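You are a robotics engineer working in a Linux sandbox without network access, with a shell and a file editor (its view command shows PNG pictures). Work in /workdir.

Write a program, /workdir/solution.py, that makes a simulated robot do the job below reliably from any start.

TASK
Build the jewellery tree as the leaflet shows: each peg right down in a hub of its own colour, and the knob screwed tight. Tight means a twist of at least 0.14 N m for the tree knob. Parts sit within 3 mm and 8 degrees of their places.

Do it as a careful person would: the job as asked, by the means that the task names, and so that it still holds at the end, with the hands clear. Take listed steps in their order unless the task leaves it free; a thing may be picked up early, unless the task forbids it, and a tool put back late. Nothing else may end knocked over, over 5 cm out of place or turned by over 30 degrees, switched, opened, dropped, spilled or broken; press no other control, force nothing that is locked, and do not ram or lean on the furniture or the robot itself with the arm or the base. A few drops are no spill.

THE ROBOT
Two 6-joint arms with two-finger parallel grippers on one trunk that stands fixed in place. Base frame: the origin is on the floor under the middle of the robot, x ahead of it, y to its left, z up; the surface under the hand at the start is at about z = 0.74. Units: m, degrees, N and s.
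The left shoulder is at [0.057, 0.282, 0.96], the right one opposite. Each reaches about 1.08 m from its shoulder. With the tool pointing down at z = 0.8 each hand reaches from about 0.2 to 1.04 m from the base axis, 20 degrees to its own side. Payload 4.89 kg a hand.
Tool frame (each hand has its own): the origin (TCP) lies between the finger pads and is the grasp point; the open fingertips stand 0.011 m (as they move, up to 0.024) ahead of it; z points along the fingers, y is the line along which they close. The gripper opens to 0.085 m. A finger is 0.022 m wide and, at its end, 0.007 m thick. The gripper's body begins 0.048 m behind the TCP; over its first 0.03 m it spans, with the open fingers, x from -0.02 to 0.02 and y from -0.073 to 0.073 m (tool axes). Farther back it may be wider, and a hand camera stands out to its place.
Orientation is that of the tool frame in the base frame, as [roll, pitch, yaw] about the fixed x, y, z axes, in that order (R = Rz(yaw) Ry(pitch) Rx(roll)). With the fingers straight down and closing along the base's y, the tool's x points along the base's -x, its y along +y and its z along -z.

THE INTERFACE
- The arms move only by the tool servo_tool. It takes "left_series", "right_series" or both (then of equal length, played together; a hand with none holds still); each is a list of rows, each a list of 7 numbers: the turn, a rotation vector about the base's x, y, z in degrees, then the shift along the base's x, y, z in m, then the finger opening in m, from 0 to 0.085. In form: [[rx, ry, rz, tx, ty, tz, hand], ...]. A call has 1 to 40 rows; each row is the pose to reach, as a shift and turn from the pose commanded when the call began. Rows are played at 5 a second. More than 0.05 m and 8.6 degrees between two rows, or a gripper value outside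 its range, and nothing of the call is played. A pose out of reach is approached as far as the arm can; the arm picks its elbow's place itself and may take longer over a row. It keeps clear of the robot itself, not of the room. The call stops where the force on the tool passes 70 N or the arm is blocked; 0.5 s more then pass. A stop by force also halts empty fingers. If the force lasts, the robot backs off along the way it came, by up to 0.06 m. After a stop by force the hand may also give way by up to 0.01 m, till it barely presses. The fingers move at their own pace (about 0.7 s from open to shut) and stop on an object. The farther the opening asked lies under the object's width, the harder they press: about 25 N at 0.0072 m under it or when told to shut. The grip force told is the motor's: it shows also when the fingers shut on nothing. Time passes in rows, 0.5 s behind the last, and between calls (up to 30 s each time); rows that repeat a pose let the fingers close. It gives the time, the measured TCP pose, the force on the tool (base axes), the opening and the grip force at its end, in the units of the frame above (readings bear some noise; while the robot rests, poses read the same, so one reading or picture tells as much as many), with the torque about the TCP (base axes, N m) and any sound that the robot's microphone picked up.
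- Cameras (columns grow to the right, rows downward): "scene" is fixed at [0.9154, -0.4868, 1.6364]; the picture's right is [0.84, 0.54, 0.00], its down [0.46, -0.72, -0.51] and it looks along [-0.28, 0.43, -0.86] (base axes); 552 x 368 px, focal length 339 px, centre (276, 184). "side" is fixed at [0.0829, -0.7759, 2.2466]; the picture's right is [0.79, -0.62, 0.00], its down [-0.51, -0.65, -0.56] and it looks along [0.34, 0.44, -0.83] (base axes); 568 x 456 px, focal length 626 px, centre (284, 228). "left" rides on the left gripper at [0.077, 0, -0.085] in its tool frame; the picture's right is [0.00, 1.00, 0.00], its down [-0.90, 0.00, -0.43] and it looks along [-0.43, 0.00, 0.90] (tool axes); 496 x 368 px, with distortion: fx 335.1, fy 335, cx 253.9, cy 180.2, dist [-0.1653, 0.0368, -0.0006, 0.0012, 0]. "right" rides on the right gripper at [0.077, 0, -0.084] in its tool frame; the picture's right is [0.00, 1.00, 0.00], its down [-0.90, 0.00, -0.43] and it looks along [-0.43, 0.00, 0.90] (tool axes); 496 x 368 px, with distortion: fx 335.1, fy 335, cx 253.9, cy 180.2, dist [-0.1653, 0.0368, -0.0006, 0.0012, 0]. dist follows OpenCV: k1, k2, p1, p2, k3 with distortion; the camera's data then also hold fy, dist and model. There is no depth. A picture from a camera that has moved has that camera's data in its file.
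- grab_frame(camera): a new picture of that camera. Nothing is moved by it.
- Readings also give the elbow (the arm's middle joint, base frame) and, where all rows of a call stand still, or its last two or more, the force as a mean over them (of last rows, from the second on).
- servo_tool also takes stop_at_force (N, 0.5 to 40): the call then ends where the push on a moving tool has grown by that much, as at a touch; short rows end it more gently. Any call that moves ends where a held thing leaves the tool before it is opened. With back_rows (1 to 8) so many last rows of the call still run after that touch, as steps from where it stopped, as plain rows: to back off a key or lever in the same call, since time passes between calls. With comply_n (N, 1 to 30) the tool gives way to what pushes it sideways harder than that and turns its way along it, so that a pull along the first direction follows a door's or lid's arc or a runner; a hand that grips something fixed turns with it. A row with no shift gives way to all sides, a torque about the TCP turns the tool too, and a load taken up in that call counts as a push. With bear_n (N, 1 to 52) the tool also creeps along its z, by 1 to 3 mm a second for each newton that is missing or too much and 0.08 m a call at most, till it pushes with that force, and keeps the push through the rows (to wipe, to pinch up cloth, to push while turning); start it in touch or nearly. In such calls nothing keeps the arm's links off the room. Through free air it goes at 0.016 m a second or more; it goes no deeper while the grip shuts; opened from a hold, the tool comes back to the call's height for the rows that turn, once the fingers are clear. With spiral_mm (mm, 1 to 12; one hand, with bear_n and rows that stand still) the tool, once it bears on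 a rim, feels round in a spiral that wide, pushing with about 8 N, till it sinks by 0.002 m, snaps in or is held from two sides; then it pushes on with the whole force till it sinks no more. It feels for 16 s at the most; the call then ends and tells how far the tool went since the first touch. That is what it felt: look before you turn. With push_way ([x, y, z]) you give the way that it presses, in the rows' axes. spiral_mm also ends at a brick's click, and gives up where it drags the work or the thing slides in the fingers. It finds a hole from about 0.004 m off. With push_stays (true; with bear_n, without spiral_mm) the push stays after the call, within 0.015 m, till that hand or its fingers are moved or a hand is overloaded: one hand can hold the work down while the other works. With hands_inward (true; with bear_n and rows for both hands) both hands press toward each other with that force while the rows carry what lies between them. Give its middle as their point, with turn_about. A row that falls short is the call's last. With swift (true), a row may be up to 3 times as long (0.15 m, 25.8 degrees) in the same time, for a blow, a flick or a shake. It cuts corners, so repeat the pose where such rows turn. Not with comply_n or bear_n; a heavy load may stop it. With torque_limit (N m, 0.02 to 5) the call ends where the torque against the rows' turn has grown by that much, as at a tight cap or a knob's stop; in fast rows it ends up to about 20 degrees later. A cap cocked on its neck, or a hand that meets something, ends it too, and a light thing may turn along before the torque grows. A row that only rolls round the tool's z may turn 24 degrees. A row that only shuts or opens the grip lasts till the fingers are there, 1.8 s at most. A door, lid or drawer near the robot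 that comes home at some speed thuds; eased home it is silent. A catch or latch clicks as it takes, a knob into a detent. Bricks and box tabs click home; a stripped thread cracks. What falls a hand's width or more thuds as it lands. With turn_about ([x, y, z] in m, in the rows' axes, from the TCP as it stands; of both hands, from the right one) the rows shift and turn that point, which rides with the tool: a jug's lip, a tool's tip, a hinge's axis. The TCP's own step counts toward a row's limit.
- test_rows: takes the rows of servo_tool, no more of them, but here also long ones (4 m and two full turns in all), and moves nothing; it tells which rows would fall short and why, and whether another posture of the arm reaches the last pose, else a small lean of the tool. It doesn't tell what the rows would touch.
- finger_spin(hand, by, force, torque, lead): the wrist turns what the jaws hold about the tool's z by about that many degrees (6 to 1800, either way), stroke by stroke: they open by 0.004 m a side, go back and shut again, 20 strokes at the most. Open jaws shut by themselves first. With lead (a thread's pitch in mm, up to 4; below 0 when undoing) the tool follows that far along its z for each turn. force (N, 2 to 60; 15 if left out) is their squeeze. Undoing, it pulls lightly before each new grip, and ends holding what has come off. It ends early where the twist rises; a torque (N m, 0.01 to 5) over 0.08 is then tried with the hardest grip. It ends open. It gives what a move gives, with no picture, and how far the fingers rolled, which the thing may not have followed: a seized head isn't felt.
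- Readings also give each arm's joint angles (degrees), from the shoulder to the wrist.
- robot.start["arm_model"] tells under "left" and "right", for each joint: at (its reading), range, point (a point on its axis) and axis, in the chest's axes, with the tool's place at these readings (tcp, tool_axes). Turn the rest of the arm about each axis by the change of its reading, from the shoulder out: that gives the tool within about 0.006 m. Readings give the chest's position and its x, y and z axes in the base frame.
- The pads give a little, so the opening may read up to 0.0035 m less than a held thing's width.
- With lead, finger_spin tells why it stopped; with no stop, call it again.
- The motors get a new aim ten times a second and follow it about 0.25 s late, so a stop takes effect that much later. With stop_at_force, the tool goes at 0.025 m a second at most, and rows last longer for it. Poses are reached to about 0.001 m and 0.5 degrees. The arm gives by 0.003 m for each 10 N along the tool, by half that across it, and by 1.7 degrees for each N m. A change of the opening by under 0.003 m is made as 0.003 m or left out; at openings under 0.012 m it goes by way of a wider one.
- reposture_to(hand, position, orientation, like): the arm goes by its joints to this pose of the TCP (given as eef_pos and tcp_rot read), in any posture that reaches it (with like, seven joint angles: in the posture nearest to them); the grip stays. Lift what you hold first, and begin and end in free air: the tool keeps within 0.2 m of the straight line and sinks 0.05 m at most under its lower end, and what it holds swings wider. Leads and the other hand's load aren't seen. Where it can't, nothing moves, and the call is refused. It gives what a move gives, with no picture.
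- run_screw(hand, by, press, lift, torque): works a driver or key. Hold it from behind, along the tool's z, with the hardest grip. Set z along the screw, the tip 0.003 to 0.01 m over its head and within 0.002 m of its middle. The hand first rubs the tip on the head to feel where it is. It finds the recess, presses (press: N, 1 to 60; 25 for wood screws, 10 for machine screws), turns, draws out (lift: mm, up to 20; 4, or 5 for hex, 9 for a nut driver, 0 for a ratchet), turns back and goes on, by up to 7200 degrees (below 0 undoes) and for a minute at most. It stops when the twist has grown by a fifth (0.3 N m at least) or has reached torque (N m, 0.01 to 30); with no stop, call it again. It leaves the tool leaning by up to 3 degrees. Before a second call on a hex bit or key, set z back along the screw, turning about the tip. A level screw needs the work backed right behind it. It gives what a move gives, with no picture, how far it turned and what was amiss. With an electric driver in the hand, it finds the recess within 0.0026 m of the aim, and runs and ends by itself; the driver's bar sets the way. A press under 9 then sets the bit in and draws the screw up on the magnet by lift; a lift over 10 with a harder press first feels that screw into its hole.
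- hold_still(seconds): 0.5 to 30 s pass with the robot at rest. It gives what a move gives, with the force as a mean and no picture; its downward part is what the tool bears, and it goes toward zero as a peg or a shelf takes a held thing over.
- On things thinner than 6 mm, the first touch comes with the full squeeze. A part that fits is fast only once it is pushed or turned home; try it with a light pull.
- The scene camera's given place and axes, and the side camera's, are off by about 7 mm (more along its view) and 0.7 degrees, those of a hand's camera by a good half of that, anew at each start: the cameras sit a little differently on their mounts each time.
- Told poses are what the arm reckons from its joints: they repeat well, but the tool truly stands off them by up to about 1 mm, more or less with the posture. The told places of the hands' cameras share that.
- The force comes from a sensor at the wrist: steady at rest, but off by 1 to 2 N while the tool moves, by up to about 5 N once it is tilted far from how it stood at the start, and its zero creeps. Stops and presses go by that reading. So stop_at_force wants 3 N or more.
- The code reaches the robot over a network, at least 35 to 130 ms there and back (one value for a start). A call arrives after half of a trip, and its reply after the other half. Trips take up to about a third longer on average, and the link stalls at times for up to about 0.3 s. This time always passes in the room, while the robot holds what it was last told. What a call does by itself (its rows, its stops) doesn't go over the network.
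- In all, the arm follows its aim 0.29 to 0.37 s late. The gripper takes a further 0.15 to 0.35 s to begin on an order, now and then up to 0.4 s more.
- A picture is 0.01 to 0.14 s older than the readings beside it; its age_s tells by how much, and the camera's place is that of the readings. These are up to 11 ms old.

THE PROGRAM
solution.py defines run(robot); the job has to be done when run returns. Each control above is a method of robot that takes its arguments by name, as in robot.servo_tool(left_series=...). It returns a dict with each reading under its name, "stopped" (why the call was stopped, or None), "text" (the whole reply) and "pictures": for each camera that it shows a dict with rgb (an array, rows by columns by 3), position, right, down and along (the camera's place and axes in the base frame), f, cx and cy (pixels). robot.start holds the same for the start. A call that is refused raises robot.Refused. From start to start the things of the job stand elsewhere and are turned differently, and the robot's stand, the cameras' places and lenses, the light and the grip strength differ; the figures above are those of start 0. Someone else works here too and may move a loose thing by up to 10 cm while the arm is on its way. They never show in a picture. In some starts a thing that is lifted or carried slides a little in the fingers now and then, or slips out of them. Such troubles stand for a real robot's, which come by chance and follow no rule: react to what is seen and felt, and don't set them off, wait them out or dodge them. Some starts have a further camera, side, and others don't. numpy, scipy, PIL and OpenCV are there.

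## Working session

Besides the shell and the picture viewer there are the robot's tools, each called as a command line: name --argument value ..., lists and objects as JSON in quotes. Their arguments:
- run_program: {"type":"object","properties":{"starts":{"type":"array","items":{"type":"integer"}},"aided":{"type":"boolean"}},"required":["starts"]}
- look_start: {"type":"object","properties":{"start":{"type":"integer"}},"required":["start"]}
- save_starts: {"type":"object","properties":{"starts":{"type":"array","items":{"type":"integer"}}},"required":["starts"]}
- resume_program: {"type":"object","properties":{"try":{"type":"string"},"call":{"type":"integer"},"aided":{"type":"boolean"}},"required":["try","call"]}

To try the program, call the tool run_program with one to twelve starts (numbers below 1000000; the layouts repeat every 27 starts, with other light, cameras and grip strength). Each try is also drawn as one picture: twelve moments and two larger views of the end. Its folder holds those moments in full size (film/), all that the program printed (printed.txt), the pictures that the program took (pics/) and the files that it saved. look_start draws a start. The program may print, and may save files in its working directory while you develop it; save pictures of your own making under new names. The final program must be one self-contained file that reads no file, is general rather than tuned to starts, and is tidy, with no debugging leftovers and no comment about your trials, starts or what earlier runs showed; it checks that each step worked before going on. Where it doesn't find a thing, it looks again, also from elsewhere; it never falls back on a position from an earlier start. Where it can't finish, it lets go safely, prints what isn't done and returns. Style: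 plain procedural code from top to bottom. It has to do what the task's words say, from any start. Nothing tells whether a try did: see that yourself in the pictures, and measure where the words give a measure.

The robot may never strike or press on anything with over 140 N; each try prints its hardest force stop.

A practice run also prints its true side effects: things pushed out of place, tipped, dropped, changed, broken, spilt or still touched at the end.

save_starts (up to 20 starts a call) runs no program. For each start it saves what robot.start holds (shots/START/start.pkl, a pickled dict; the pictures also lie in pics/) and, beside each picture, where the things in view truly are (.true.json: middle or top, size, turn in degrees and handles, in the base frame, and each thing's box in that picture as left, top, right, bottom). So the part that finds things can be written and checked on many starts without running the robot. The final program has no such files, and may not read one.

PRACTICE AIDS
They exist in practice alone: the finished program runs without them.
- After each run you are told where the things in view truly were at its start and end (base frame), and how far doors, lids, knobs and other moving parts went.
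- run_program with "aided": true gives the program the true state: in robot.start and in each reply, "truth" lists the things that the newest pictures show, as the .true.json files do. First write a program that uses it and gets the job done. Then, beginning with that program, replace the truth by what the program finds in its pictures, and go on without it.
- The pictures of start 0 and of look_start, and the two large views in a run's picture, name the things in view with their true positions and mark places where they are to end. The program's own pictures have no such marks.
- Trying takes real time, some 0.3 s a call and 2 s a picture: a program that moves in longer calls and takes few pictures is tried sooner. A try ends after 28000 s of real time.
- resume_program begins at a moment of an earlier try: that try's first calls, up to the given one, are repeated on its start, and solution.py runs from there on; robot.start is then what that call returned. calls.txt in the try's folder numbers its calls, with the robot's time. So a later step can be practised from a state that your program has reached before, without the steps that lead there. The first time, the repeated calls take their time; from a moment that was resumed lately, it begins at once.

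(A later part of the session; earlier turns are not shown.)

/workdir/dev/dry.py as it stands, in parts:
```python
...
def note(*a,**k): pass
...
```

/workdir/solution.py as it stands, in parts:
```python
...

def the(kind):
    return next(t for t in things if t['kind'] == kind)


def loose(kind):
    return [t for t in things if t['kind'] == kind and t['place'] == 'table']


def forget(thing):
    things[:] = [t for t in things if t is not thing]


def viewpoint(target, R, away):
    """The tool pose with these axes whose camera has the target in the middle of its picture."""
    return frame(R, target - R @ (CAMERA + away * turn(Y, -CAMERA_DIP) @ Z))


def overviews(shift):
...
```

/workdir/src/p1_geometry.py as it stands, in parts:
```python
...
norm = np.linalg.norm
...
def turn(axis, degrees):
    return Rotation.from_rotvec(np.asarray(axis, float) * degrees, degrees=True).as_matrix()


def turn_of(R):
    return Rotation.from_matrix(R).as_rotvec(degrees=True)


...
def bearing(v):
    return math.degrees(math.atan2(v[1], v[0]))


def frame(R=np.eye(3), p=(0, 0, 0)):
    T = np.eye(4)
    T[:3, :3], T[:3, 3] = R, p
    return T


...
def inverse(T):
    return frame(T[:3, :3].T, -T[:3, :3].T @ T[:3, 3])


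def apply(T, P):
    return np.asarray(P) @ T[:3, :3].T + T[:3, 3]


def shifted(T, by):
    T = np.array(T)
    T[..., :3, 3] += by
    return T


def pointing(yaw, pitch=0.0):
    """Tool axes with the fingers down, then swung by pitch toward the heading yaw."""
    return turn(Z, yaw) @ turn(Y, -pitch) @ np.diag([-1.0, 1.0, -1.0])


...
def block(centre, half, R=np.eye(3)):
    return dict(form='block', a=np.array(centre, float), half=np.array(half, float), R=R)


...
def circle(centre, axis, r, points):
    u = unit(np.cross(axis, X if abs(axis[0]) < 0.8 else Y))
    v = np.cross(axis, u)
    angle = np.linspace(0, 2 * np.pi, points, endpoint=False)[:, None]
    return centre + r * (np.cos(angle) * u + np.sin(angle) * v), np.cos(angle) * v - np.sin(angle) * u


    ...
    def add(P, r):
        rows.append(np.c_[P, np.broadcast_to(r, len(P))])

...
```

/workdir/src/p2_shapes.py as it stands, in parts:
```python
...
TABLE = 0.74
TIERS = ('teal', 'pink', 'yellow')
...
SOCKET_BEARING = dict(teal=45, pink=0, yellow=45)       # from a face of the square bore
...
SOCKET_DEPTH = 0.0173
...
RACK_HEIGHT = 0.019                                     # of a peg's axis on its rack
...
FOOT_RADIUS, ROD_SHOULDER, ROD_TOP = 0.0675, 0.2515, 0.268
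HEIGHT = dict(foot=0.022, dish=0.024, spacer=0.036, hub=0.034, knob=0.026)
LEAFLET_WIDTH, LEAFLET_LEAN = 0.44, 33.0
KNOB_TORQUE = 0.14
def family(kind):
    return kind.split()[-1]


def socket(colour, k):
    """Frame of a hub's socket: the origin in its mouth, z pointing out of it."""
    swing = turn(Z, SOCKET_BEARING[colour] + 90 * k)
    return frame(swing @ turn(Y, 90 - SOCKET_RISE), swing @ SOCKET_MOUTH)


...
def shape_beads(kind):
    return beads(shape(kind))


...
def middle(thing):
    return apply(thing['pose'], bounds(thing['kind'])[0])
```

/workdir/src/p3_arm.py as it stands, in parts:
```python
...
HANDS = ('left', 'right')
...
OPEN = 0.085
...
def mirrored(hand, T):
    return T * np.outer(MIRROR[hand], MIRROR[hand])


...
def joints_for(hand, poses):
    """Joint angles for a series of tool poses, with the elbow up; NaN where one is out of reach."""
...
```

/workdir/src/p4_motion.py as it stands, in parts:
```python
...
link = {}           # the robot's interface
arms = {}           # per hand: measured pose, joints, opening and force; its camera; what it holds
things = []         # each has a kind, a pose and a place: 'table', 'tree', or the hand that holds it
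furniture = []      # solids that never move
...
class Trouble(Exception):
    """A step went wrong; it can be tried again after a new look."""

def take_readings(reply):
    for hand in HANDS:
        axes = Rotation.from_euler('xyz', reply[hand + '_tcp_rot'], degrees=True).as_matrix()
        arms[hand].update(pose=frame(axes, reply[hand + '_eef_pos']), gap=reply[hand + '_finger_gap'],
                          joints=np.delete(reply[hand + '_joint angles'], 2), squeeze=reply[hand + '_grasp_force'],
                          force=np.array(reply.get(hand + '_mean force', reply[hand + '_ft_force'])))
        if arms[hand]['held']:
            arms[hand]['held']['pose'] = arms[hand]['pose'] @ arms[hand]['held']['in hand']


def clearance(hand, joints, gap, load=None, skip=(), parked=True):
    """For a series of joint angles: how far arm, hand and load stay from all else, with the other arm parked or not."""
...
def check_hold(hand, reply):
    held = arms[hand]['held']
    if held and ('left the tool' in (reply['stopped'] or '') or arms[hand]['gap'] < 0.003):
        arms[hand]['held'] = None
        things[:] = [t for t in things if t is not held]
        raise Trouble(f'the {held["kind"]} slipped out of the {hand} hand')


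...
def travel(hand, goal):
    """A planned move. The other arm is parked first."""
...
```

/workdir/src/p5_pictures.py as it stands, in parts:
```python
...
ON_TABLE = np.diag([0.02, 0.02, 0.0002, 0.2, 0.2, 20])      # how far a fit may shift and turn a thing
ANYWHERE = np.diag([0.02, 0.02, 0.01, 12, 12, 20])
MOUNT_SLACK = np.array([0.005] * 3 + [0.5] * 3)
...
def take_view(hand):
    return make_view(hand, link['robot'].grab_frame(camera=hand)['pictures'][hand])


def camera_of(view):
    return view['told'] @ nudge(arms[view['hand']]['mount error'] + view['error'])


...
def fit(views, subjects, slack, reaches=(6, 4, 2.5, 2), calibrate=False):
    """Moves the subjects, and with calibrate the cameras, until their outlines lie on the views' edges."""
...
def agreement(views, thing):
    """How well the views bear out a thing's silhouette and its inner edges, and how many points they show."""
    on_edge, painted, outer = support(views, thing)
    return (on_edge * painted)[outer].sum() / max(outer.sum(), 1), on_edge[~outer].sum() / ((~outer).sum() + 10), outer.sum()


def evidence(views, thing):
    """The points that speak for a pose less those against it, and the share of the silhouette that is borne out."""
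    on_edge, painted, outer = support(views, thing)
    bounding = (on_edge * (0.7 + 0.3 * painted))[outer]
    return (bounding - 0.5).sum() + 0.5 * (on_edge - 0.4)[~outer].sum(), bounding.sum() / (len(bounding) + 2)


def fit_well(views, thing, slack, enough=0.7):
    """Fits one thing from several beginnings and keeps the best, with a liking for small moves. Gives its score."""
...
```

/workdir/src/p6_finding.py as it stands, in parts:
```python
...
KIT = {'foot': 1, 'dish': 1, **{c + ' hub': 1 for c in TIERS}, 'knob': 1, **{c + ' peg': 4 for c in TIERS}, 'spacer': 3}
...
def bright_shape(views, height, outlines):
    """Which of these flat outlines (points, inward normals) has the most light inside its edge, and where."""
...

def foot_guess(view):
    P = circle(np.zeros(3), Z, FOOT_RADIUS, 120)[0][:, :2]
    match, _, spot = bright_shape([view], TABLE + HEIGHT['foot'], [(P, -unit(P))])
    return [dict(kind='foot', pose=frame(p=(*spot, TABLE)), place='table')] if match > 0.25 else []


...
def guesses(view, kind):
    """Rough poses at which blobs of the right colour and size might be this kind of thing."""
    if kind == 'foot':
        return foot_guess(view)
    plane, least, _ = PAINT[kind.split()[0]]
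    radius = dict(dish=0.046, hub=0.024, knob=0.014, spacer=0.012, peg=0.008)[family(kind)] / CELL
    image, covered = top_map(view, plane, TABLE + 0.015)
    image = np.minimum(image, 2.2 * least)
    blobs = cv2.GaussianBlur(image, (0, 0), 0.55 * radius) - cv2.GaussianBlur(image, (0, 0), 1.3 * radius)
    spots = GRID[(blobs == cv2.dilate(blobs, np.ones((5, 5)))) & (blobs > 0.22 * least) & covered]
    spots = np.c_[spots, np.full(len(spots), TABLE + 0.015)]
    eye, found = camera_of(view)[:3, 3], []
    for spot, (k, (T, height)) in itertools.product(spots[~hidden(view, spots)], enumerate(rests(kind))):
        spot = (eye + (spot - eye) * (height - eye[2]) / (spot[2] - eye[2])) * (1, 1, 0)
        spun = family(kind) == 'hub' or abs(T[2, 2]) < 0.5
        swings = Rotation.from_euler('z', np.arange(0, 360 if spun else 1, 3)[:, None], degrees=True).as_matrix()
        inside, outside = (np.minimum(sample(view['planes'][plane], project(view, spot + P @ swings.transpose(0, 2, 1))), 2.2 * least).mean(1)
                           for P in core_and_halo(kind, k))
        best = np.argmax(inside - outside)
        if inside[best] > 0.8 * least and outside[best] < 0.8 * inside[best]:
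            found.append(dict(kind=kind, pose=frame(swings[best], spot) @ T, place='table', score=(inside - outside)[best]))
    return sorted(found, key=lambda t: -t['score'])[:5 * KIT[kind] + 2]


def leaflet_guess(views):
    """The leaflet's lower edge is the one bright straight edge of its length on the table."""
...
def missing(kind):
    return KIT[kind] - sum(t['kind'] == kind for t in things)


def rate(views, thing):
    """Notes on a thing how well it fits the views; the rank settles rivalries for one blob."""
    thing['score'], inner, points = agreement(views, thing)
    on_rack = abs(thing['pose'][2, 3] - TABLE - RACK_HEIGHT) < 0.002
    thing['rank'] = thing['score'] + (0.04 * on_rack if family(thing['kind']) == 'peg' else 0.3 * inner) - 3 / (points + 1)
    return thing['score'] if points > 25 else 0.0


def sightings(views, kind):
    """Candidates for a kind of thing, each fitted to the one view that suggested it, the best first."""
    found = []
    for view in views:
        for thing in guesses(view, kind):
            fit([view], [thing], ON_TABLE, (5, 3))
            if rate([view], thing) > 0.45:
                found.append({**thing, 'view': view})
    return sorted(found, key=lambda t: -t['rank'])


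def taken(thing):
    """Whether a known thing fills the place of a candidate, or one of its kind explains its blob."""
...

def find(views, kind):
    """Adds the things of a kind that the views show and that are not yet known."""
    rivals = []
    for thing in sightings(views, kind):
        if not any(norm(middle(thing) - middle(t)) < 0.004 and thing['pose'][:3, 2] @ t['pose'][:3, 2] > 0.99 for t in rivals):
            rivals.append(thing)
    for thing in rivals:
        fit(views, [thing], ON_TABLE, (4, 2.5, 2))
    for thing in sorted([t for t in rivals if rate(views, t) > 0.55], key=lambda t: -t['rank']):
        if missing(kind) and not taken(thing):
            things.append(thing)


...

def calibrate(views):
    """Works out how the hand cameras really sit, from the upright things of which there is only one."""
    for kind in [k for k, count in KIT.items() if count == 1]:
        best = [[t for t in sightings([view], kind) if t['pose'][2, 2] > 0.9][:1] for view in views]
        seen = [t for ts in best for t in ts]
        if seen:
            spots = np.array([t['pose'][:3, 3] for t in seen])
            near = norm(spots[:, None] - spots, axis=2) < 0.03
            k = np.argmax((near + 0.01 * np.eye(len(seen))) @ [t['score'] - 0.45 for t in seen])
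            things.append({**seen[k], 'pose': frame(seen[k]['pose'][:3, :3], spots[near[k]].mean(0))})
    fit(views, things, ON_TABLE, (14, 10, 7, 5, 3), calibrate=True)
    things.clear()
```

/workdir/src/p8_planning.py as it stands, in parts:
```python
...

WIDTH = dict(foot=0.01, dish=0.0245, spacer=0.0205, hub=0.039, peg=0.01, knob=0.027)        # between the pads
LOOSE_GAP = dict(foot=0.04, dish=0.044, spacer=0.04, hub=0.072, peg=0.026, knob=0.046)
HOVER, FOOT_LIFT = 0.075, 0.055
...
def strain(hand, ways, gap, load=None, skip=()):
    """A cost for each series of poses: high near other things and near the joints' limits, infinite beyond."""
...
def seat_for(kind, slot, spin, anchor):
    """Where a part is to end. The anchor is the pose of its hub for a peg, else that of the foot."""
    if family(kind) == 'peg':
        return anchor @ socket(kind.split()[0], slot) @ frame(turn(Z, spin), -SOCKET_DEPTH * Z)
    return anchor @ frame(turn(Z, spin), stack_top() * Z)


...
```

```bash
cd /workdir && cp -r src tmp/src_v1 && python - <<'EOF'
def sub(f,a,b):
    s=open(f).read(); assert a in s,(f,a); open(f,'w').write(s.replace(a,b))

# ---- p4
sub('src/p4_motion.py',", squeeze=reply[hand + '_grasp_force'],\n",",\n")
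sub('src/p4_motion.py','''    if held and ('left the tool' in (reply['stopped'] or '') or arms[hand]['gap'] < 0.003):
        arms[hand]['held'] = None
        things[:] = [t for t in things if t is not held]
''','''    if held and ('left the tool' in (reply['stopped'] or '') or arms[hand]['gap'] < 0.65 * WIDTH[family(held['kind'])]):
        arms[hand]['held'] = None
        if held['kind'] == 'foot':
            held.update(place='tree', pose=frame(turn(Z, bearing(held['pose'][:3, 0])), (*held['pose'][:2, 3], TABLE)))
        else:
            forget(held)
''')
sub('src/p4_motion.py','''def take_readings(reply):''','''def the(kind):
    return next(t for t in things if t['kind'] == kind)


def loose(kind):
    return [t for t in things if t['kind'] == kind and t['place'] == 'table']


def fitted(kind):
    return [t for t in things if t['kind'] == kind and t['place'] == 'tree']


def forget(*gone):
    things[:] = [t for t in things if not any(t is g for g in gone)]


def take_readings(reply):''')
sub('src/p2_shapes.py',"LEAFLET_WIDTH,","WIDTH = dict(foot=0.01, dish=0.0245, spacer=0.0205, hub=0.039, peg=0.01, knob=0.027)        # between the pads\nLEAFLET_WIDTH,")
s=open('src/p2_shapes.py').read()
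s=s.replace("        w, lean = WIDTH","XX") ; open('src/p2_shapes.py','w').write(s)
sub('src/p8_planning.py',"WIDTH = dict(foot=0.01, dish=0.0245, spacer=0.0205, hub=0.039, peg=0.01, knob=0.027)        # between the pads\n","")

# ---- p6
sub('src/p6_finding.py','''def foot_guess(view):
    P = circle(np.zeros(3), Z, FOOT_RADIUS, 120)[0][:, :2]
    match, _, spot = bright_shape([view], TABLE''','''def foot_guess(views):
    P = circle(np.zeros(3), Z, FOOT_RADIUS, 120)[0][:, :2]
    match, _, spot = bright_shape(views, TABLE''')
sub('src/p6_finding.py',"        return foot_guess(view)\n","        return foot_guess([view])\n")
sub('src/p6_finding.py','''def sightings(views, kind):''','''def sightings(views, kind, slack=ON_TABLE):''')
sub('src/p6_finding.py',"            fit([view], [thing], ON_TABLE, (5, 3))\n","            fit([view], [thing], slack, (5, 3))\n")
s=open('src/p6_finding.py').read()
i,j=s.index('def find(views'),s.index('def calibrate')
s=s[:i]+'''def distinct(candidates):
    kept = []
    for thing in candidates:
        if not any(norm(middle(thing) - middle(t)) < 0.004 and thing['pose'][:3, 2] @ t['pose'][:3, 2] > 0.99 for t in kept):
            kept.append(thing)
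    return kept


def propped(views, kind):
    """Candidates that lie on or against something else."""
    found = []
    for thing in distinct([t for t in sightings(views, kind, TILTED) if not taken(t)])[:8]:
        ray = camera_of(thing['view'])[:3, 3] - middle(thing)
        for lift in (0, 0.012, 0.024):
            found.append({**thing, 'pose': shifted(thing['pose'], lift * ray / ray[2]), 'propped': True})
            fit(views, found[-1:], ANYWHERE, (8, 5, 3, 2, 2))
    return found


def find(views, kind, anywhere=False):
    """Adds the things of a kind that the views show and that are not yet known."""
    rivals = distinct([t for t in sightings(views, kind) if not taken(t)])
    for thing in rivals:
        fit(views, [thing], ON_TABLE, (4, 2.5, 2))
    rivals += propped(views, kind) if anywhere else []
    for thing in sorted([t for t in rivals if rate(views, t) > 0.55], key=lambda t: 0.06 * ('propped' in t) - t['rank']):
        if missing(kind) and not taken(thing):
            things.append(thing)


def racked(peg):
    return abs(middle(peg)[2] - TABLE - RACK_HEIGHT) < 0.002 and abs(peg['pose'][2, 2]) < 0.02


def place_rack(colour):
    """A rack lies under its four pegs, as long as they are all there."""
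    pegs = [t for t in loose(colour + ' peg') if racked(t)]
    if len(pegs) == 4 and all(norm(middle(a) - middle(b)) < 0.14 for a, b in itertools.combinations(pegs, 2)):
        centre, along = np.mean([middle(t) for t in pegs], 0), np.sum([t['pose'][:3, 2] for t in pegs], 0)
        forget(*loose(colour + ' rack'))
        things.append(dict(kind=colour + ' rack', pose=frame(turn(Z, bearing(along)), (*centre[:2], TABLE)), place='table'))


'''+s[j:]
s=s.replace("""    on_rack = abs(thing['pose'][2, 3] - TABLE - RACK_HEIGHT) < 0.002
    thing['rank'] = thing['score'] + (0.04 * on_rack if""","""    thing['rank'] = thing['score'] + (0.04 * racked(thing) if""")
open('src/p6_finding.py','w').write(s.rstrip('\n')+'\n\n\n')
sub('src/p5_pictures.py',"ANYWHERE = np.diag","TILTED = np.diag([0.02, 0.02, 0.0002, 12, 12, 20])\nANYWHERE = np.diag")
EOF
grep -n "LEAFLET_WIDTH" src/p2_shapes.py
cat > src/p7_looking.py <<'EOF'
# ---------------------------------------------------------------- looking

CAMERA, CAMERA_DIP = np.array([0.077, 0.0, -0.085]), 25.5       # in the tool frame
OVERVIEWS = ((0.58, -0.38, 0, -15), (0.76, -0.33, 0, -2), (0.74, -0.15, 0, 22), (0.8, -0.04, -70, -10), (0.58, -0.22, 80, -15))
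OVERVIEW_SHIFTS = ((0, 0), (0.05, 0.07), (-0.06, -0.08))
KNOWN_PLACE = np.diag([0.003, 0.003, 0.0005, 0.2, 0.2, 4])
GOOD_FIT = 0.65


def viewpoint(target, R, away):
    """The tool pose with these axes whose camera has the target in the middle of its picture."""
    return frame(R, target - R @ (CAMERA + away * turn(Y, -CAMERA_DIP) @ Z))


def overviews(shift):
    """Pictures of the whole table from high above it."""
    views = []
    for hand, (x, y, yaw, pitch) in itertools.product(HANDS, OVERVIEWS):
        R = pointing(yaw, pitch)
        pose = mirrored(hand, frame(R, (*(np.add((x, y), shift) - (R @ CAMERA)[:2]), 1.085)))
        arms[hand]['opening'] = OPEN
        if clearance(hand, joints_for(hand, pose), OPEN)[0] > 0.005:
            travel(hand, pose)
            views.append(take_view(hand))
    return views


def first_survey():
    """Calibrates the cameras and finds the leaflet, the racks and all parts."""
    views = []
    for shift in OVERVIEW_SHIFTS:
        things.clear()
        furniture[:] = [block((0.75, 0, 0.87), (0.35, 0.6, 0.145))]         # whatever may stand on the table
        views += overviews(shift)
        furniture.clear()
        calibrate(views)
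        things.append(leaflet_guess(views))
        for kind in KIT:
            find(views, kind)
            if family(kind) == 'peg':
                place_rack(kind.split()[0])
        if not any(map(missing, KIT)):
            fit(views, [t for t in things if t['kind'] in KIT], ON_TABLE, (3, 2, 2), calibrate=True)
            the('foot')['place'] = 'tree'
            spread = np.concatenate([apply(t['pose'], shape_beads(t['kind'])[:, :3]) for t in things if t['kind'] != 'leaflet'])
            link['worktop'] = cv2.convexHull(np.float32(spread[:, :2]))
            return
    raise Trouble('not found: ' + ', '.join(filter(missing, KIT)))


def survey():
    """Finds the tree, what is on it and the loose parts anew."""
    views = []
    for shift in OVERVIEW_SHIFTS:
        views += overviews(shift)
        if not find_foot(views):
            continue
        look_at_tree()
        for thing in [t for t in things if t['place'] == 'table' and t['kind'] in KIT]:
            fit(views, [thing], KNOWN_PLACE, (4, 2.5, 2))
            if rate(views, thing) < GOOD_FIT:
                forget(thing)
        if next_part() and family(next_part()) != 'peg' and missing(next_part()):
            find_on_rod(views, next_part())
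        for kind in filter(missing, KIT):
            find(views, kind, anywhere=True)
        for colour in TIERS:
            place_rack(colour)
        note('survey', [(t['kind'], t['score'], middle(t), t['pose'][2, 2], 'propped' in t) for t in things if 'view' in t and t['view'] is not None and any(t['view'] is v for v in views)], list(filter(missing, KIT)), view=views)
        if not any(map(missing, KIT)):
            return


def find_on_rod(views, kind):
    """Takes note of a part that has slid down the rod to its place by itself."""
    part = dict(kind=kind, place='tree', pose=seat_for(kind, 0, 0, the('foot')['pose']))
    fit(views, [part], np.diag([0.001, 0.001, 0.001, 0.2, 0.2, 2]), (3, 2, 2))
    note('on rod', kind, agreement(views, part), evidence(views, part))
    if agreement(views, part)[0] > GOOD_FIT:
        things.append(part)


def move_tree(part, seen):
    """Moves the whole tree so that this part of it stands as seen. A hub turns with its pegs."""
    before = part['pose']
    level = frame(turn(Z, bearing(seen[:3, 0])), (*seen[:2, 3], before[2, 3]))
    for thing in [t for t in things if t['place'] == 'tree']:
        rides = thing is part or part['kind'] in ('foot', thing['kind'].split()[0] + ' hub')
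        thing['pose'] = level @ inverse(before) @ thing['pose'] if rides else shifted(thing['pose'], (level - before)[:3, 3])


def measure_tree(views, part):
    """Measures the foot or a hub from close by. Tells whether it shows near where it was."""
    before = part['pose']
    slack = np.diag([0.005, 0.005, 0.001, 0.1, 0.1, 0.2] if part['kind'] == 'foot' else [0.005, 0.005, 0.001, 0.5, 0.5, 4])
    fit(views, [part], slack, (14, 9, 6, 4, 2.5, 2))
    seen, centre, score = part['pose'], middle(part), evidence(views, part)[1]
    note('tree', part['kind'], (seen - before)[:3, 3] * 1000, turn_of(seen[:3, :3] @ before[:3, :3].T), score, view=views, show=[part])
    part['pose'] = before
    if score > GOOD_FIT:
        move_tree(part, frame(seen[:3, :3], centre))
        if part['kind'] != 'foot':
            part['pose'] = seen
    return score > GOOD_FIT


def find_foot(views):
    """Measures the foot where it was, or else wherever the views show it. Tells whether they do."""
    foot = the('foot')
    before = foot['pose']
    if measure_tree(views, foot):
        return True
    for guess in foot_guess(views):
        move_tree(foot, frame(before[:3, :3], guess['pose'][:3, 3]))
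        if measure_tree(views, foot):
            return True
    move_tree(foot, before)
    return False


def view_from_above(height, upright):
    """A picture straight down the rod, if it can be with this bearing along the picture's columns."""
    top, yaws = apply(the('foot')['pose'], (0, 0, ROD_TOP)), np.arange(-180, 180, 15)
    poses = np.array([viewpoint(top, pointing(upright + yaw, -CAMERA_DIP), height) for yaw in yaws])
    costs = {hand: strain(hand, poses[:, None], OPEN) + 0.3 * (hand != link['busy']) + 2 * np.sin(np.radians(yaws)) ** 2 for hand in HANDS}
    hand = min(HANDS, key=lambda h: costs[h].min())
    arms[hand]['opening'] = OPEN
    travel(hand, poses[costs[hand].argmin()])
    return take_view(hand)


def measure_square(view):
    """The rod's square end tells where its top is and how the tree is turned."""
    foot, trials = the('foot'), []
    for spin in (-30, 0, 30):
        square = dict(kind='square', pose=foot['pose'] @ frame(turn(Z, spin), ROD_SHOULDER * Z))
        for reaches in ((6, 4, 2), (2, 2, 2)):
            fit([view], [square], np.diag([0.002, 0.002, 0.001, 0.1, 0.1, 15]), reaches)
        trials.append((agreement([view], square)[0], square['pose']))
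    score, seen = max(trials, key=lambda trial: trial[0])
    spin = (bearing(seen[:3, 0]) - bearing(foot['pose'][:3, 0]) + 45) % 90 - 45
    note('square', score, seen[:2, 3], spin, bearing(seen[:3, 0]))
    if score > 0.8:
        move_tree(foot, frame(turn(Z, spin) @ foot['pose'][:3, :3], seen[:3, 3]))


def measure_socket(views, hub, slot):
    """The peg that the views show in a socket, with how far it stands proud; None where there is none."""
    colour = hub['kind'].split()[0]
    mouth, trials = hub['pose'] @ socket(colour, slot), []
    slack = np.zeros((6, 5))
    slack[:3, :3], slack[3:, 3:] = mouth[:3, :3] * (0.0006, 0.0006, 0.002), mouth[:3, :2]
    for proud in np.arange(0, SOCKET_DEPTH, 0.003):
        peg = dict(kind=colour + ' peg', place='tree', slot=slot, pose=mouth @ frame(p=(proud - SOCKET_DEPTH) * Z))
        fit(views, [peg], slack, (6, 4, 2.5, 2))
        trials.append({**peg, 'proud': (inverse(mouth) @ peg['pose'])[2, 3] + SOCKET_DEPTH})
    peg = max(trials, key=lambda t: evidence(views, t)[0])
    note('socket', colour, slot, peg['proud'] * 1000, agreement(views, peg), evidence(views, peg), turn_of((inverse(mouth) @ peg['pose'])[:3, :3]))
    return peg if agreement(views, peg)[0] > 0.5 else None


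def top_hub():
    return next((hub for colour in TIERS[::-1] for hub in fitted(colour + ' hub')), None)


def look_at_tree():
    """Measures the rod from above, and sees which sockets of the topmost hub have their pegs."""
    foot, hub = the('foot'), top_hub()
    colour = hub and hub['kind'].split()[0]
    height = 0.17 if colour == 'yellow' else 0.14
    for attempt in range(4):
        upright, before = bearing(foot['pose'][:3, 0]) + SOCKET_BEARING.get(colour, 0), foot['pose']
        view = view_from_above(height + 0.02 * attempt, upright)
        if find_foot([view]):
            measure_square(view)
            if norm((foot['pose'] - before)[:3, 3]) < 0.008:
                break
    else:
        raise Trouble('the foot is not to be seen')
    if hub and not fitted('knob'):
        views = [view, view_from_above(height, bearing(foot['pose'][:3, 0]) + SOCKET_BEARING[colour] + 90)]
        if not measure_tree(views, hub):
            raise Trouble(f'the {hub["kind"]} is not to be seen on the rod')
        forget(*fitted(colour + ' peg'))
        things.extend(filter(None, [measure_socket(views, hub, slot) for slot in range(4)]))
        note('tier', view=views, show=fitted(colour + ' peg'))


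def measure_held(views, hand):
    """Measures how the part really sits in the fingers, working in the tool's frame. Gives how far it has slid."""
    held = arms[hand]['held']
    views = [{**view, 'told': inverse(view['tool']) @ view['told'], 'tool': np.eye(4)} for view in views]
    held['pose'] = before = held['in hand']
    slack = np.c_[np.diag([0.002, 0.001, 0.002, 0.5, 3, 0.5]), np.r_[0, 0, 0, 2 * before[:3, 2]]]
    score = fit_well(views, held, slack)
    note('held', held['kind'], (held['pose'] - before)[:3, 3] * 1000, turn_of(held['pose'][:3, :3] @ before[:3, :3].T), score, view=views, show=[held])
    held['in hand'] = held['pose'] if score > GOOD_FIT else before
    held['pose'] = arms[hand]['pose'] @ held['in hand']
    if score <= GOOD_FIT:
        raise Trouble(f'the {held["kind"]} sits askew in the fingers')
    return norm((held['in hand'] - before)[:3, 3]) + 0.08 * norm((held['in hand'] - before)[:3, 2])


def still_there(view, thing):
    """Refits a loose thing, and with a peg the rack under it. Where it has gone, searches the picture for it."""
    before, centre = thing['pose'], middle(thing)
    score = fit_well([view], thing, KNOWN_PLACE)
    note('look', thing['kind'], (thing['pose'] - before)[:3, 3] * 1000, turn_of(thing['pose'][:3, :3] @ before[:3, :3].T), score, view=view, show=[thing])
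    if score < GOOD_FIT:
        forget(thing)
        find([view], thing['kind'])
        return False
    for rack in [t for t in things if family(t['kind']) == 'rack' and family(thing['kind']) == 'peg']:
        over = lambda spot: (np.abs(apply(inverse(rack['pose']), spot)[:2]) < (0.02, 0.08)).all()
        if over(centre) and racked(thing):
            for rider in [t for t in things if t is not thing and t['place'] == 'table' and over(middle(t))]:
                rider['next'] = shifted(rider['pose'], (middle(thing) - centre) * (1, 1, 0))
    for rider in [t for t in things if 'next' in t]:
        rider['pose'] = rider.pop('next')
    return norm(middle(thing) - centre) < 0.008


EOF
python - <<'EOF'
def sub(f,a,b):
    s=open(f).read(); assert a in s,(f,a); open(f,'w').write(s.replace(a,b))
sub('/workdir/src/p7_looking.py','''    for rack in [t for t in things if family(t['kind']) == 'rack' and family(thing['kind']) == 'peg']:
        over = lambda spot: (np.abs(apply(inverse(rack['pose']), spot)[:2]) < (0.02, 0.08)).all()
        if over(centre) and racked(thing):
            for rider in [t for t in things if t is not thing and t['place'] == 'table' and over(middle(t))]:
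                rider['next'] = shifted(rider['pose'], (middle(thing) - centre) * (1, 1, 0))
    for rider in [t for t in things if 'next' in t]:
        rider['pose'] = rider.pop('next')
''','''    for rack in [t for t in things if family(t['kind']) == 'rack']:
        load = [t for t in things if t['place'] == 'table' and (np.abs(apply(inverse(rack['pose']), middle(t))[:2]) < (0.02, 0.08)).all()]
        if racked(thing) and any(t is thing for t in load):
            for rider in [t for t in load if t is not thing]:
                rider['pose'] = shifted(rider['pose'], (middle(thing) - centre) * (1, 1, 0))
''')
EOF
```

```text
16:LEAFLET_WIDTH, LEAFLET_LEAN = 0.44, 33.0
70:        w, lean = LEAFLET_WIDTH / 2, turn(Y, LEAFLET_LEAN)
```

```bash
cd /workdir && cat build.sh && wc -l src/* dev/*.py && cat src/p1* src/p2*
```

```text
#!/bin/bash
cd /workdir
if [ "$1" = final ]; then cat src/p*.py | grep -v '^ *note(' > solution.py; else cat src/p*.py dev/note.py $1 > solution.py; fi
python -c "import solution"
   212 src/p1_geometry.py
   101 src/p2_shapes.py
   100 src/p3_arm.py
   201 src/p4_motion.py
   205 src/p5_pictures.py
   186 src/p6_finding.py
   220 src/p7_looking.py
   215 src/p8_planning.py
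   195 src/p9a_actions.py
    44 src/p9b_main.py
    49 dev/base.py
    12 dev/draw.py
    45 dev/dry.py
    14 dev/e1.py
    33 dev/e10.py
    79 dev/e11.py
    20 dev/e12.py
    17 dev/e13.py
    13 dev/e14.py
    13 dev/e15.py
    10 dev/e16.py
    33 dev/e2.py
    19 dev/e3.py
    23 dev/e4.py
    26 dev/e5.py
    25 dev/e6.py
     7 dev/e7.py
    24 dev/e8.py
    31 dev/e9.py
    15 dev/handgrid.py
    15 dev/handgrid2.py
    43 dev/load.py
    30 dev/note.py
    15 dev/see.py
    81 dev/shapefit.py
    40 dev/shapefit2.py
   181 dev/vis.py
  2592 total
"""Builds the jewellery tree: dish, three tiers of spacer, hub and four pegs, then the knob.

Parts are found by fitting their shapes to the hand cameras' pictures. Every move is planned
against a model of the arm, the hand and the things on the table. Units: m, degrees, N.
"""
import functools
import itertools
import math

import cv2
import numpy as np
from scipy.ndimage import map_coordinates
from scipy.sparse.csgraph import dijkstra
from scipy.spatial import cKDTree
from scipy.spatial.transform import Rotation

X, Y, Z = np.eye(3)
norm = np.linalg.norm


# ---------------------------------------------------------------- frames and solids

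def unit(v):
    v = np.asarray(v, float)
    return v / np.maximum(norm(v, axis=-1, keepdims=True), 1e-12)


def turn(axis, degrees):
    return Rotation.from_rotvec(np.asarray(axis, float) * degrees, degrees=True).as_matrix()


def turn_of(R):
    return Rotation.from_matrix(R).as_rotvec(degrees=True)


def heading(degrees):
    return np.array([math.cos(math.radians(degrees)), math.sin(math.radians(degrees)), 0.0])


def bearing(v):
    return math.degrees(math.atan2(v[1], v[0]))


def frame(R=np.eye(3), p=(0, 0, 0)):
    T = np.eye(4)
    T[:3, :3], T[:3, 3] = R, p
    return T


def nudge(x):
    return frame(turn(x[3:6], 1), x[:3])


def inverse(T):
    return frame(T[:3, :3].T, -T[:3, :3].T @ T[:3, 3])


def apply(T, P):
    return np.asarray(P) @ T[:3, :3].T + T[:3, 3]


def shifted(T, by):
    T = np.array(T)
    T[..., :3, 3] += by
    return T


def pointing(yaw, pitch=0.0):
    """Tool axes with the fingers down, then swung by pitch toward the heading yaw."""
    return turn(Z, yaw) @ turn(Y, -pitch) @ np.diag([-1.0, 1.0, -1.0])


def cone(a, b, ra, rb=None, rims=(1, 1), sides=8):
    """rims: which end circles show as edges; sides: edge points along each flank."""
    a, b = np.array(a, float), np.array(b, float)
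    return dict(form='cone', a=a, b=b, axis=unit(b - a), length=norm(b - a),
                ra=ra, rb=ra if rb is None else rb, rims=rims, sides=sides)


def ball(centre, r):
    return dict(form='ball', a=np.array(centre, float), ra=r)


def block(centre, half, R=np.eye(3)):
    return dict(form='block', a=np.array(centre, float), half=np.array(half, float), R=R)


def ring(centre, axis, r):
    """A circular edge without a body."""
    return dict(form='ring', a=np.array(centre, float), axis=np.array(axis, float), ra=r)


def crease(a, b, points=8):
    """A straight edge without a body."""
    return dict(form='crease', a=np.array(a, float), b=np.array(b, float), sides=points)


def circle(centre, axis, r, points):
    u = unit(np.cross(axis, X if abs(axis[0]) < 0.8 else Y))
    v = np.cross(axis, u)
    angle = np.linspace(0, 2 * np.pi, points, endpoint=False)[:, None]
    return centre + r * (np.cos(angle) * u + np.sin(angle) * v), np.cos(angle) * v - np.sin(angle) * u


def distance(solids, P):
    """Signed distance from each point to the nearest solid."""
    best = np.full(len(P), np.inf)
    for s in solids:
        o = P - s['a']
        if s['form'] == 'ball':
            best = np.minimum(best, norm(o, axis=1) - s['ra'])
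            continue
        if s['form'] == 'block':
            out = np.abs(o @ s['R']) - s['half']
        elif s['form'] == 'cone':
            h = o @ s['axis']
            r = np.sqrt(np.maximum(np.einsum('ij,ij->i', o, o) - h * h, 0))
            out = np.c_[r - np.interp(h, [0, s['length']], [s['ra'], s['rb']]), np.maximum(-h, h - s['length'])]
        else:
            continue
        best = np.minimum(best, norm(np.maximum(out, 0), axis=1) + np.minimum(out.max(1), 0))
    return best


def beads(solids):
    """Rows of x, y, z, radius: balls that fill the solids, with points on their corners and rims."""
    rows = []

    def add(P, r):
        rows.append(np.c_[P, np.broadcast_to(r, len(P))])

    for s in solids:
        if s['form'] == 'ball':
            add([s['a']], s['ra'])
        elif s['form'] == 'block':
            r = s['half'].min()
            ticks = [np.linspace(r - h, h - r, 1 + math.ceil(2 * (h - r) / max(r, 0.005) - 0.2)) for h in s['half']]
            add(s['a'] + np.array(list(itertools.product(*ticks))) @ s['R'].T, r)
            add(s['a'] + np.array(list(itertools.product(*[(-h, h) for h in s['half']]))) @ s['R'].T, 0.0)
        elif s['form'] == 'cone':
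            r = min(s['ra'], s['rb'], s['length'] / 2)
            add(s['a'] + np.outer(np.linspace(r, s['length'] - r, math.ceil(s['length'] / max(r, 0.004))), s['axis']), r)
            for centre, radius in ((s['a'], s['ra']), (s['b'], s['rb'])):
                add(circle(centre, s['axis'], radius, 8 + int(500 * radius))[0], 0.0)
    return np.concatenate(rows)


def ray_depth(solids, eye, dirs, shrink=0.0):
    """How far each ray from the eye runs before it meets a solid."""
    best = np.full(len(dirs), np.inf)
    with np.errstate(divide='ignore', invalid='ignore'):
        for s in solids:
            o = eye - s['a']
            if s['form'] == 'ball':
                m = -dirs @ o
                t = m - np.sqrt(m * m - o @ o + (s['ra'] - shrink) ** 2)
            elif s['form'] == 'block':
                o, d = o @ s['R'], dirs @ s['R']
                t1, t2 = (shrink - s['half'] - o) / d, (s['half'] - shrink - o) / d
                t = np.minimum(t1, t2).max(1)
                t = np.where(t < np.maximum(t1, t2).min(1), t, np.nan)
            elif s['form'] == 'cone':
                slope = (s['rb'] - s['ra']) / s['length']
                oz, dz = o @ s['axis'], dirs @ s['axis']
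                r = s['ra'] - shrink + slope * oz
                A, B, C = 1 - dz * dz * (1 + slope ** 2), dirs @ o - (oz + r * slope) * dz, o @ o - oz * oz - r * r
                root = np.sqrt(B * B - A * C)
                t = np.full(len(dirs), np.nan)
                for q in ((-B - root) / A, (-B + root) / A):
                    t = np.fmin(t, np.where(np.abs(oz + q * dz - s['length'] / 2) < s['length'] / 2 - shrink, q, np.nan))
                for h in (shrink, s['length'] - shrink):
                    q = (h - oz) / dz
                    t = np.fmin(t, np.where(A * q * q + 2 * B * q + C < 0, q, np.nan))
            else:
                continue
            best = np.fmin(best, np.where(t > 0, t, np.nan))
    return best


def contours(solids, eye):
    """Points and tangents of all edges and flanks of the solids as seen from the eye."""
    parts = []

    def round_edge(centre, axis, r):
        parts.append(circle(centre, axis, r, 24 if r < 0.0095 else 48 if r < 0.03 else 96))

    def straight_edge(a, b, n):
        parts.append((a + np.outer((np.arange(n) + 0.5) / n, b - a), np.tile(unit(b - a), (n, 1))))

    for s in solids:
        o = eye - s['a']
        if s['form'] == 'ring':
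            round_edge(s['a'], s['axis'], s['ra'])
        elif s['form'] == 'crease':
            straight_edge(s['a'], s['b'], s['sides'])
        elif s['form'] == 'ball':
            q = s['ra'] ** 2 / (o @ o)
            round_edge(s['a'] + o * q, unit(o), s['ra'] * math.sqrt(max(1 - q, 0)))
        elif s['form'] == 'cone':
            for centre, r, shown in zip((s['a'], s['b']), (s['ra'], s['rb']), s['rims']):
                if shown:
                    round_edge(centre, s['axis'], r)
            h = o @ s['axis']
            radial = o - h * s['axis']
            cos = (s['ra'] + (s['rb'] - s['ra']) * h / s['length']) / max(norm(radial), 1e-9)
            if s['sides'] and abs(cos) < 1:
                sideways = math.sqrt(1 - cos * cos) * np.cross(s['axis'], unit(radial))
                for n in (cos * unit(radial) + sideways, cos * unit(radial) - sideways):
                    straight_edge(s['a'] + s['ra'] * n, s['b'] + s['rb'] * n, s['sides'])
    return np.concatenate([p for p, _ in parts]), np.concatenate([t for _, t in parts])


# ---------------------------------------------------------------- the kit, as in the leaflet

TABLE = 0.74
TIERS = ('teal', 'pink', 'yellow')
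PEG_LENGTH = dict(teal=0.11, pink=0.09, yellow=0.07)
SOCKET_BEARING = dict(teal=45, pink=0, yellow=45)       # from a face of the square bore
SOCKET_MOUTH = np.array([0.0283, 0.0, 0.0212])
SOCKET_RISE = 40.0
SOCKET_DEPTH = 0.0173
PEG_RADIUS, BALL_RADIUS = 0.005, 0.0073
RACK_HEIGHT = 0.019                                     # of a peg's axis on its rack
RACK_NOTCHES = (-0.064, -0.02, 0.02, 0.064)
FOOT_RADIUS, ROD_SHOULDER, ROD_TOP = 0.0675, 0.2515, 0.268
HEIGHT = dict(foot=0.022, dish=0.024, spacer=0.036, hub=0.034, knob=0.026)
WIDTH = dict(foot=0.01, dish=0.0245, spacer=0.0205, hub=0.039, peg=0.01, knob=0.027)        # between the pads
LEAFLET_WIDTH, LEAFLET_LEAN = 0.44, 33.0
KNOB_TORQUE = 0.14


def family(kind):
    return kind.split()[-1]


def socket(colour, k):
    """Frame of a hub's socket: the origin in its mouth, z pointing out of it."""
    swing = turn(Z, SOCKET_BEARING[colour] + 90 * k)
    return frame(swing @ turn(Y, 90 - SOCKET_RISE), swing @ SOCKET_MOUTH)


@functools.cache
def shape(kind):
    """The solids of a thing. The origin is the middle of its underside, or a peg's tip; z is its axis."""
    colour, sort = kind.split()[0], family(kind)
    up = lambda z: (0, 0, z)
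    quarters = [turn(Z, 90 * k) for k in range(4)]
    if sort == 'foot':
        a, neck = 0.0049, ROD_SHOULDER + 0.0042
        solids = [cone(up(0), up(HEIGHT['foot']), FOOT_RADIUS, sides=4), block(up(ROD_SHOULDER / 2), (a, a, ROD_SHOULDER / 2)),
                  cone(up(ROD_SHOULDER), up(neck), a, 0.0033, rims=(0, 0), sides=0),
                  cone(up(neck), up(ROD_TOP - 0.0015), 0.0036, rims=(0, 0), sides=10),
                  cone(up(ROD_TOP - 0.0015), up(ROD_TOP), 0.0036, 0.0028, rims=(0, 1), sides=0)]
        for R in quarters:
            solids += [crease(R @ (a, a, 0.03), R @ (a, a, ROD_SHOULDER), 50),
                       crease(R @ (a, -0.9 * a, ROD_SHOULDER), R @ (a, 0.9 * a, ROD_SHOULDER), 12),
                       crease(R @ (a, a, ROD_SHOULDER), R @ (0.0027, 0.0027, neck), 3)]
        return solids
    if sort == 'square':
        a = 0.0049
        return [block(up(-0.0002), (a, a, 0.0002))] + [crease(R @ (a, -0.85 * a, 0), R @ (a, 0.85 * a, 0), 14) for R in quarters]
    if sort == 'dish':
        return [cone(up(0.0005), up(0.0117), 0.02, 0.0466, rims=(0, 1), sides=0),
                cone(up(0), up(HEIGHT['dish']), 0.012, rims=(0, 1), sides=6), ring(up(HEIGHT['dish']), Z, 0.0074)]
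    if sort == 'spacer':
        return [cone(up(0), up(HEIGHT['spacer']), 0.0103, sides=16),
                ring(up(0), Z, 0.0073), ring(up(HEIGHT['spacer']), Z, 0.0073)]
    if sort == 'knob':
        return [cone(up(0), up(0.017), 0.0138), cone(up(0.017), up(0.0222), 0.0138, 0.0102, rims=(0, 1), sides=2),
                cone(up(0.0222), up(HEIGHT['knob']), 0.0102, 0.003, rims=(0, 0), sides=2)]
    if sort == 'hub':
        top, a = HEIGHT['hub'], 0.0053
        solids = [cone(up(0), up(0.003), 0.017, 0.02, rims=(1, 0), sides=0),
                  cone(up(0.003), up(top - 0.003), 0.02),
                  cone(up(top - 0.003), up(top), 0.02, 0.017, rims=(0, 1), sides=0)]
        for k, R in enumerate(quarters):
            mouth, axis = socket(colour, k)[:3, 3], socket(colour, k)[:3, 2]
            solids += [cone(mouth - 0.016 * axis, mouth, 0.00815, rims=(0, 1)), ring(mouth, axis, 0.0052)]
            solids += [crease(R @ (a, -0.8 * a, z), R @ (a, 0.8 * a, z), 5) for z in (0, top)]
        return solids
    if sort == 'leaflet':
        w, lean = LEAFLET_WIDTH / 2, turn(Y, LEAFLET_LEAN)
        return [block(lean @ (0.055, 0, 0.16), (0.062, w + 0.008, 0.16), lean)]
    length = PEG_LENGTH[colour]
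    if sort == 'peg':
        return [cone(up(0), up(length - BALL_RADIUS), PEG_RADIUS, rims=(1, 0), sides=24),
                ball(up(length - BALL_RADIUS), BALL_RADIUS)]
    if sort == 'rack':
        solids = [block(up(0.0025), (0.3 * length, 0.086, 0.0025))]
        for x in (-0.22 * length, 0.22 * length):
            solids.append(block((x, 0, 0.007), (0.0035, 0.082, 0.007)))
            solids += [block((x, y, 0.016), (0.0035, half, 0.003))
                       for y, half in ((-0.0765, 0.0055), (-0.042, 0.015), (0, 0.013), (0.042, 0.015), (0.0765, 0.0055))]
        return solids


@functools.cache
def shape_beads(kind):
    return beads(shape(kind))


@functools.cache
def bounds(kind):
    """Middle and half sizes of the box round a thing, in its own frame."""
    b = shape_beads(kind)
    low, high = (b[:, :3] - b[:, 3:]).min(0), (b[:, :3] + b[:, 3:]).max(0)
    return (low + high) / 2, (high - low) / 2


def middle(thing):
    return apply(thing['pose'], bounds(thing['kind'])[0])
```

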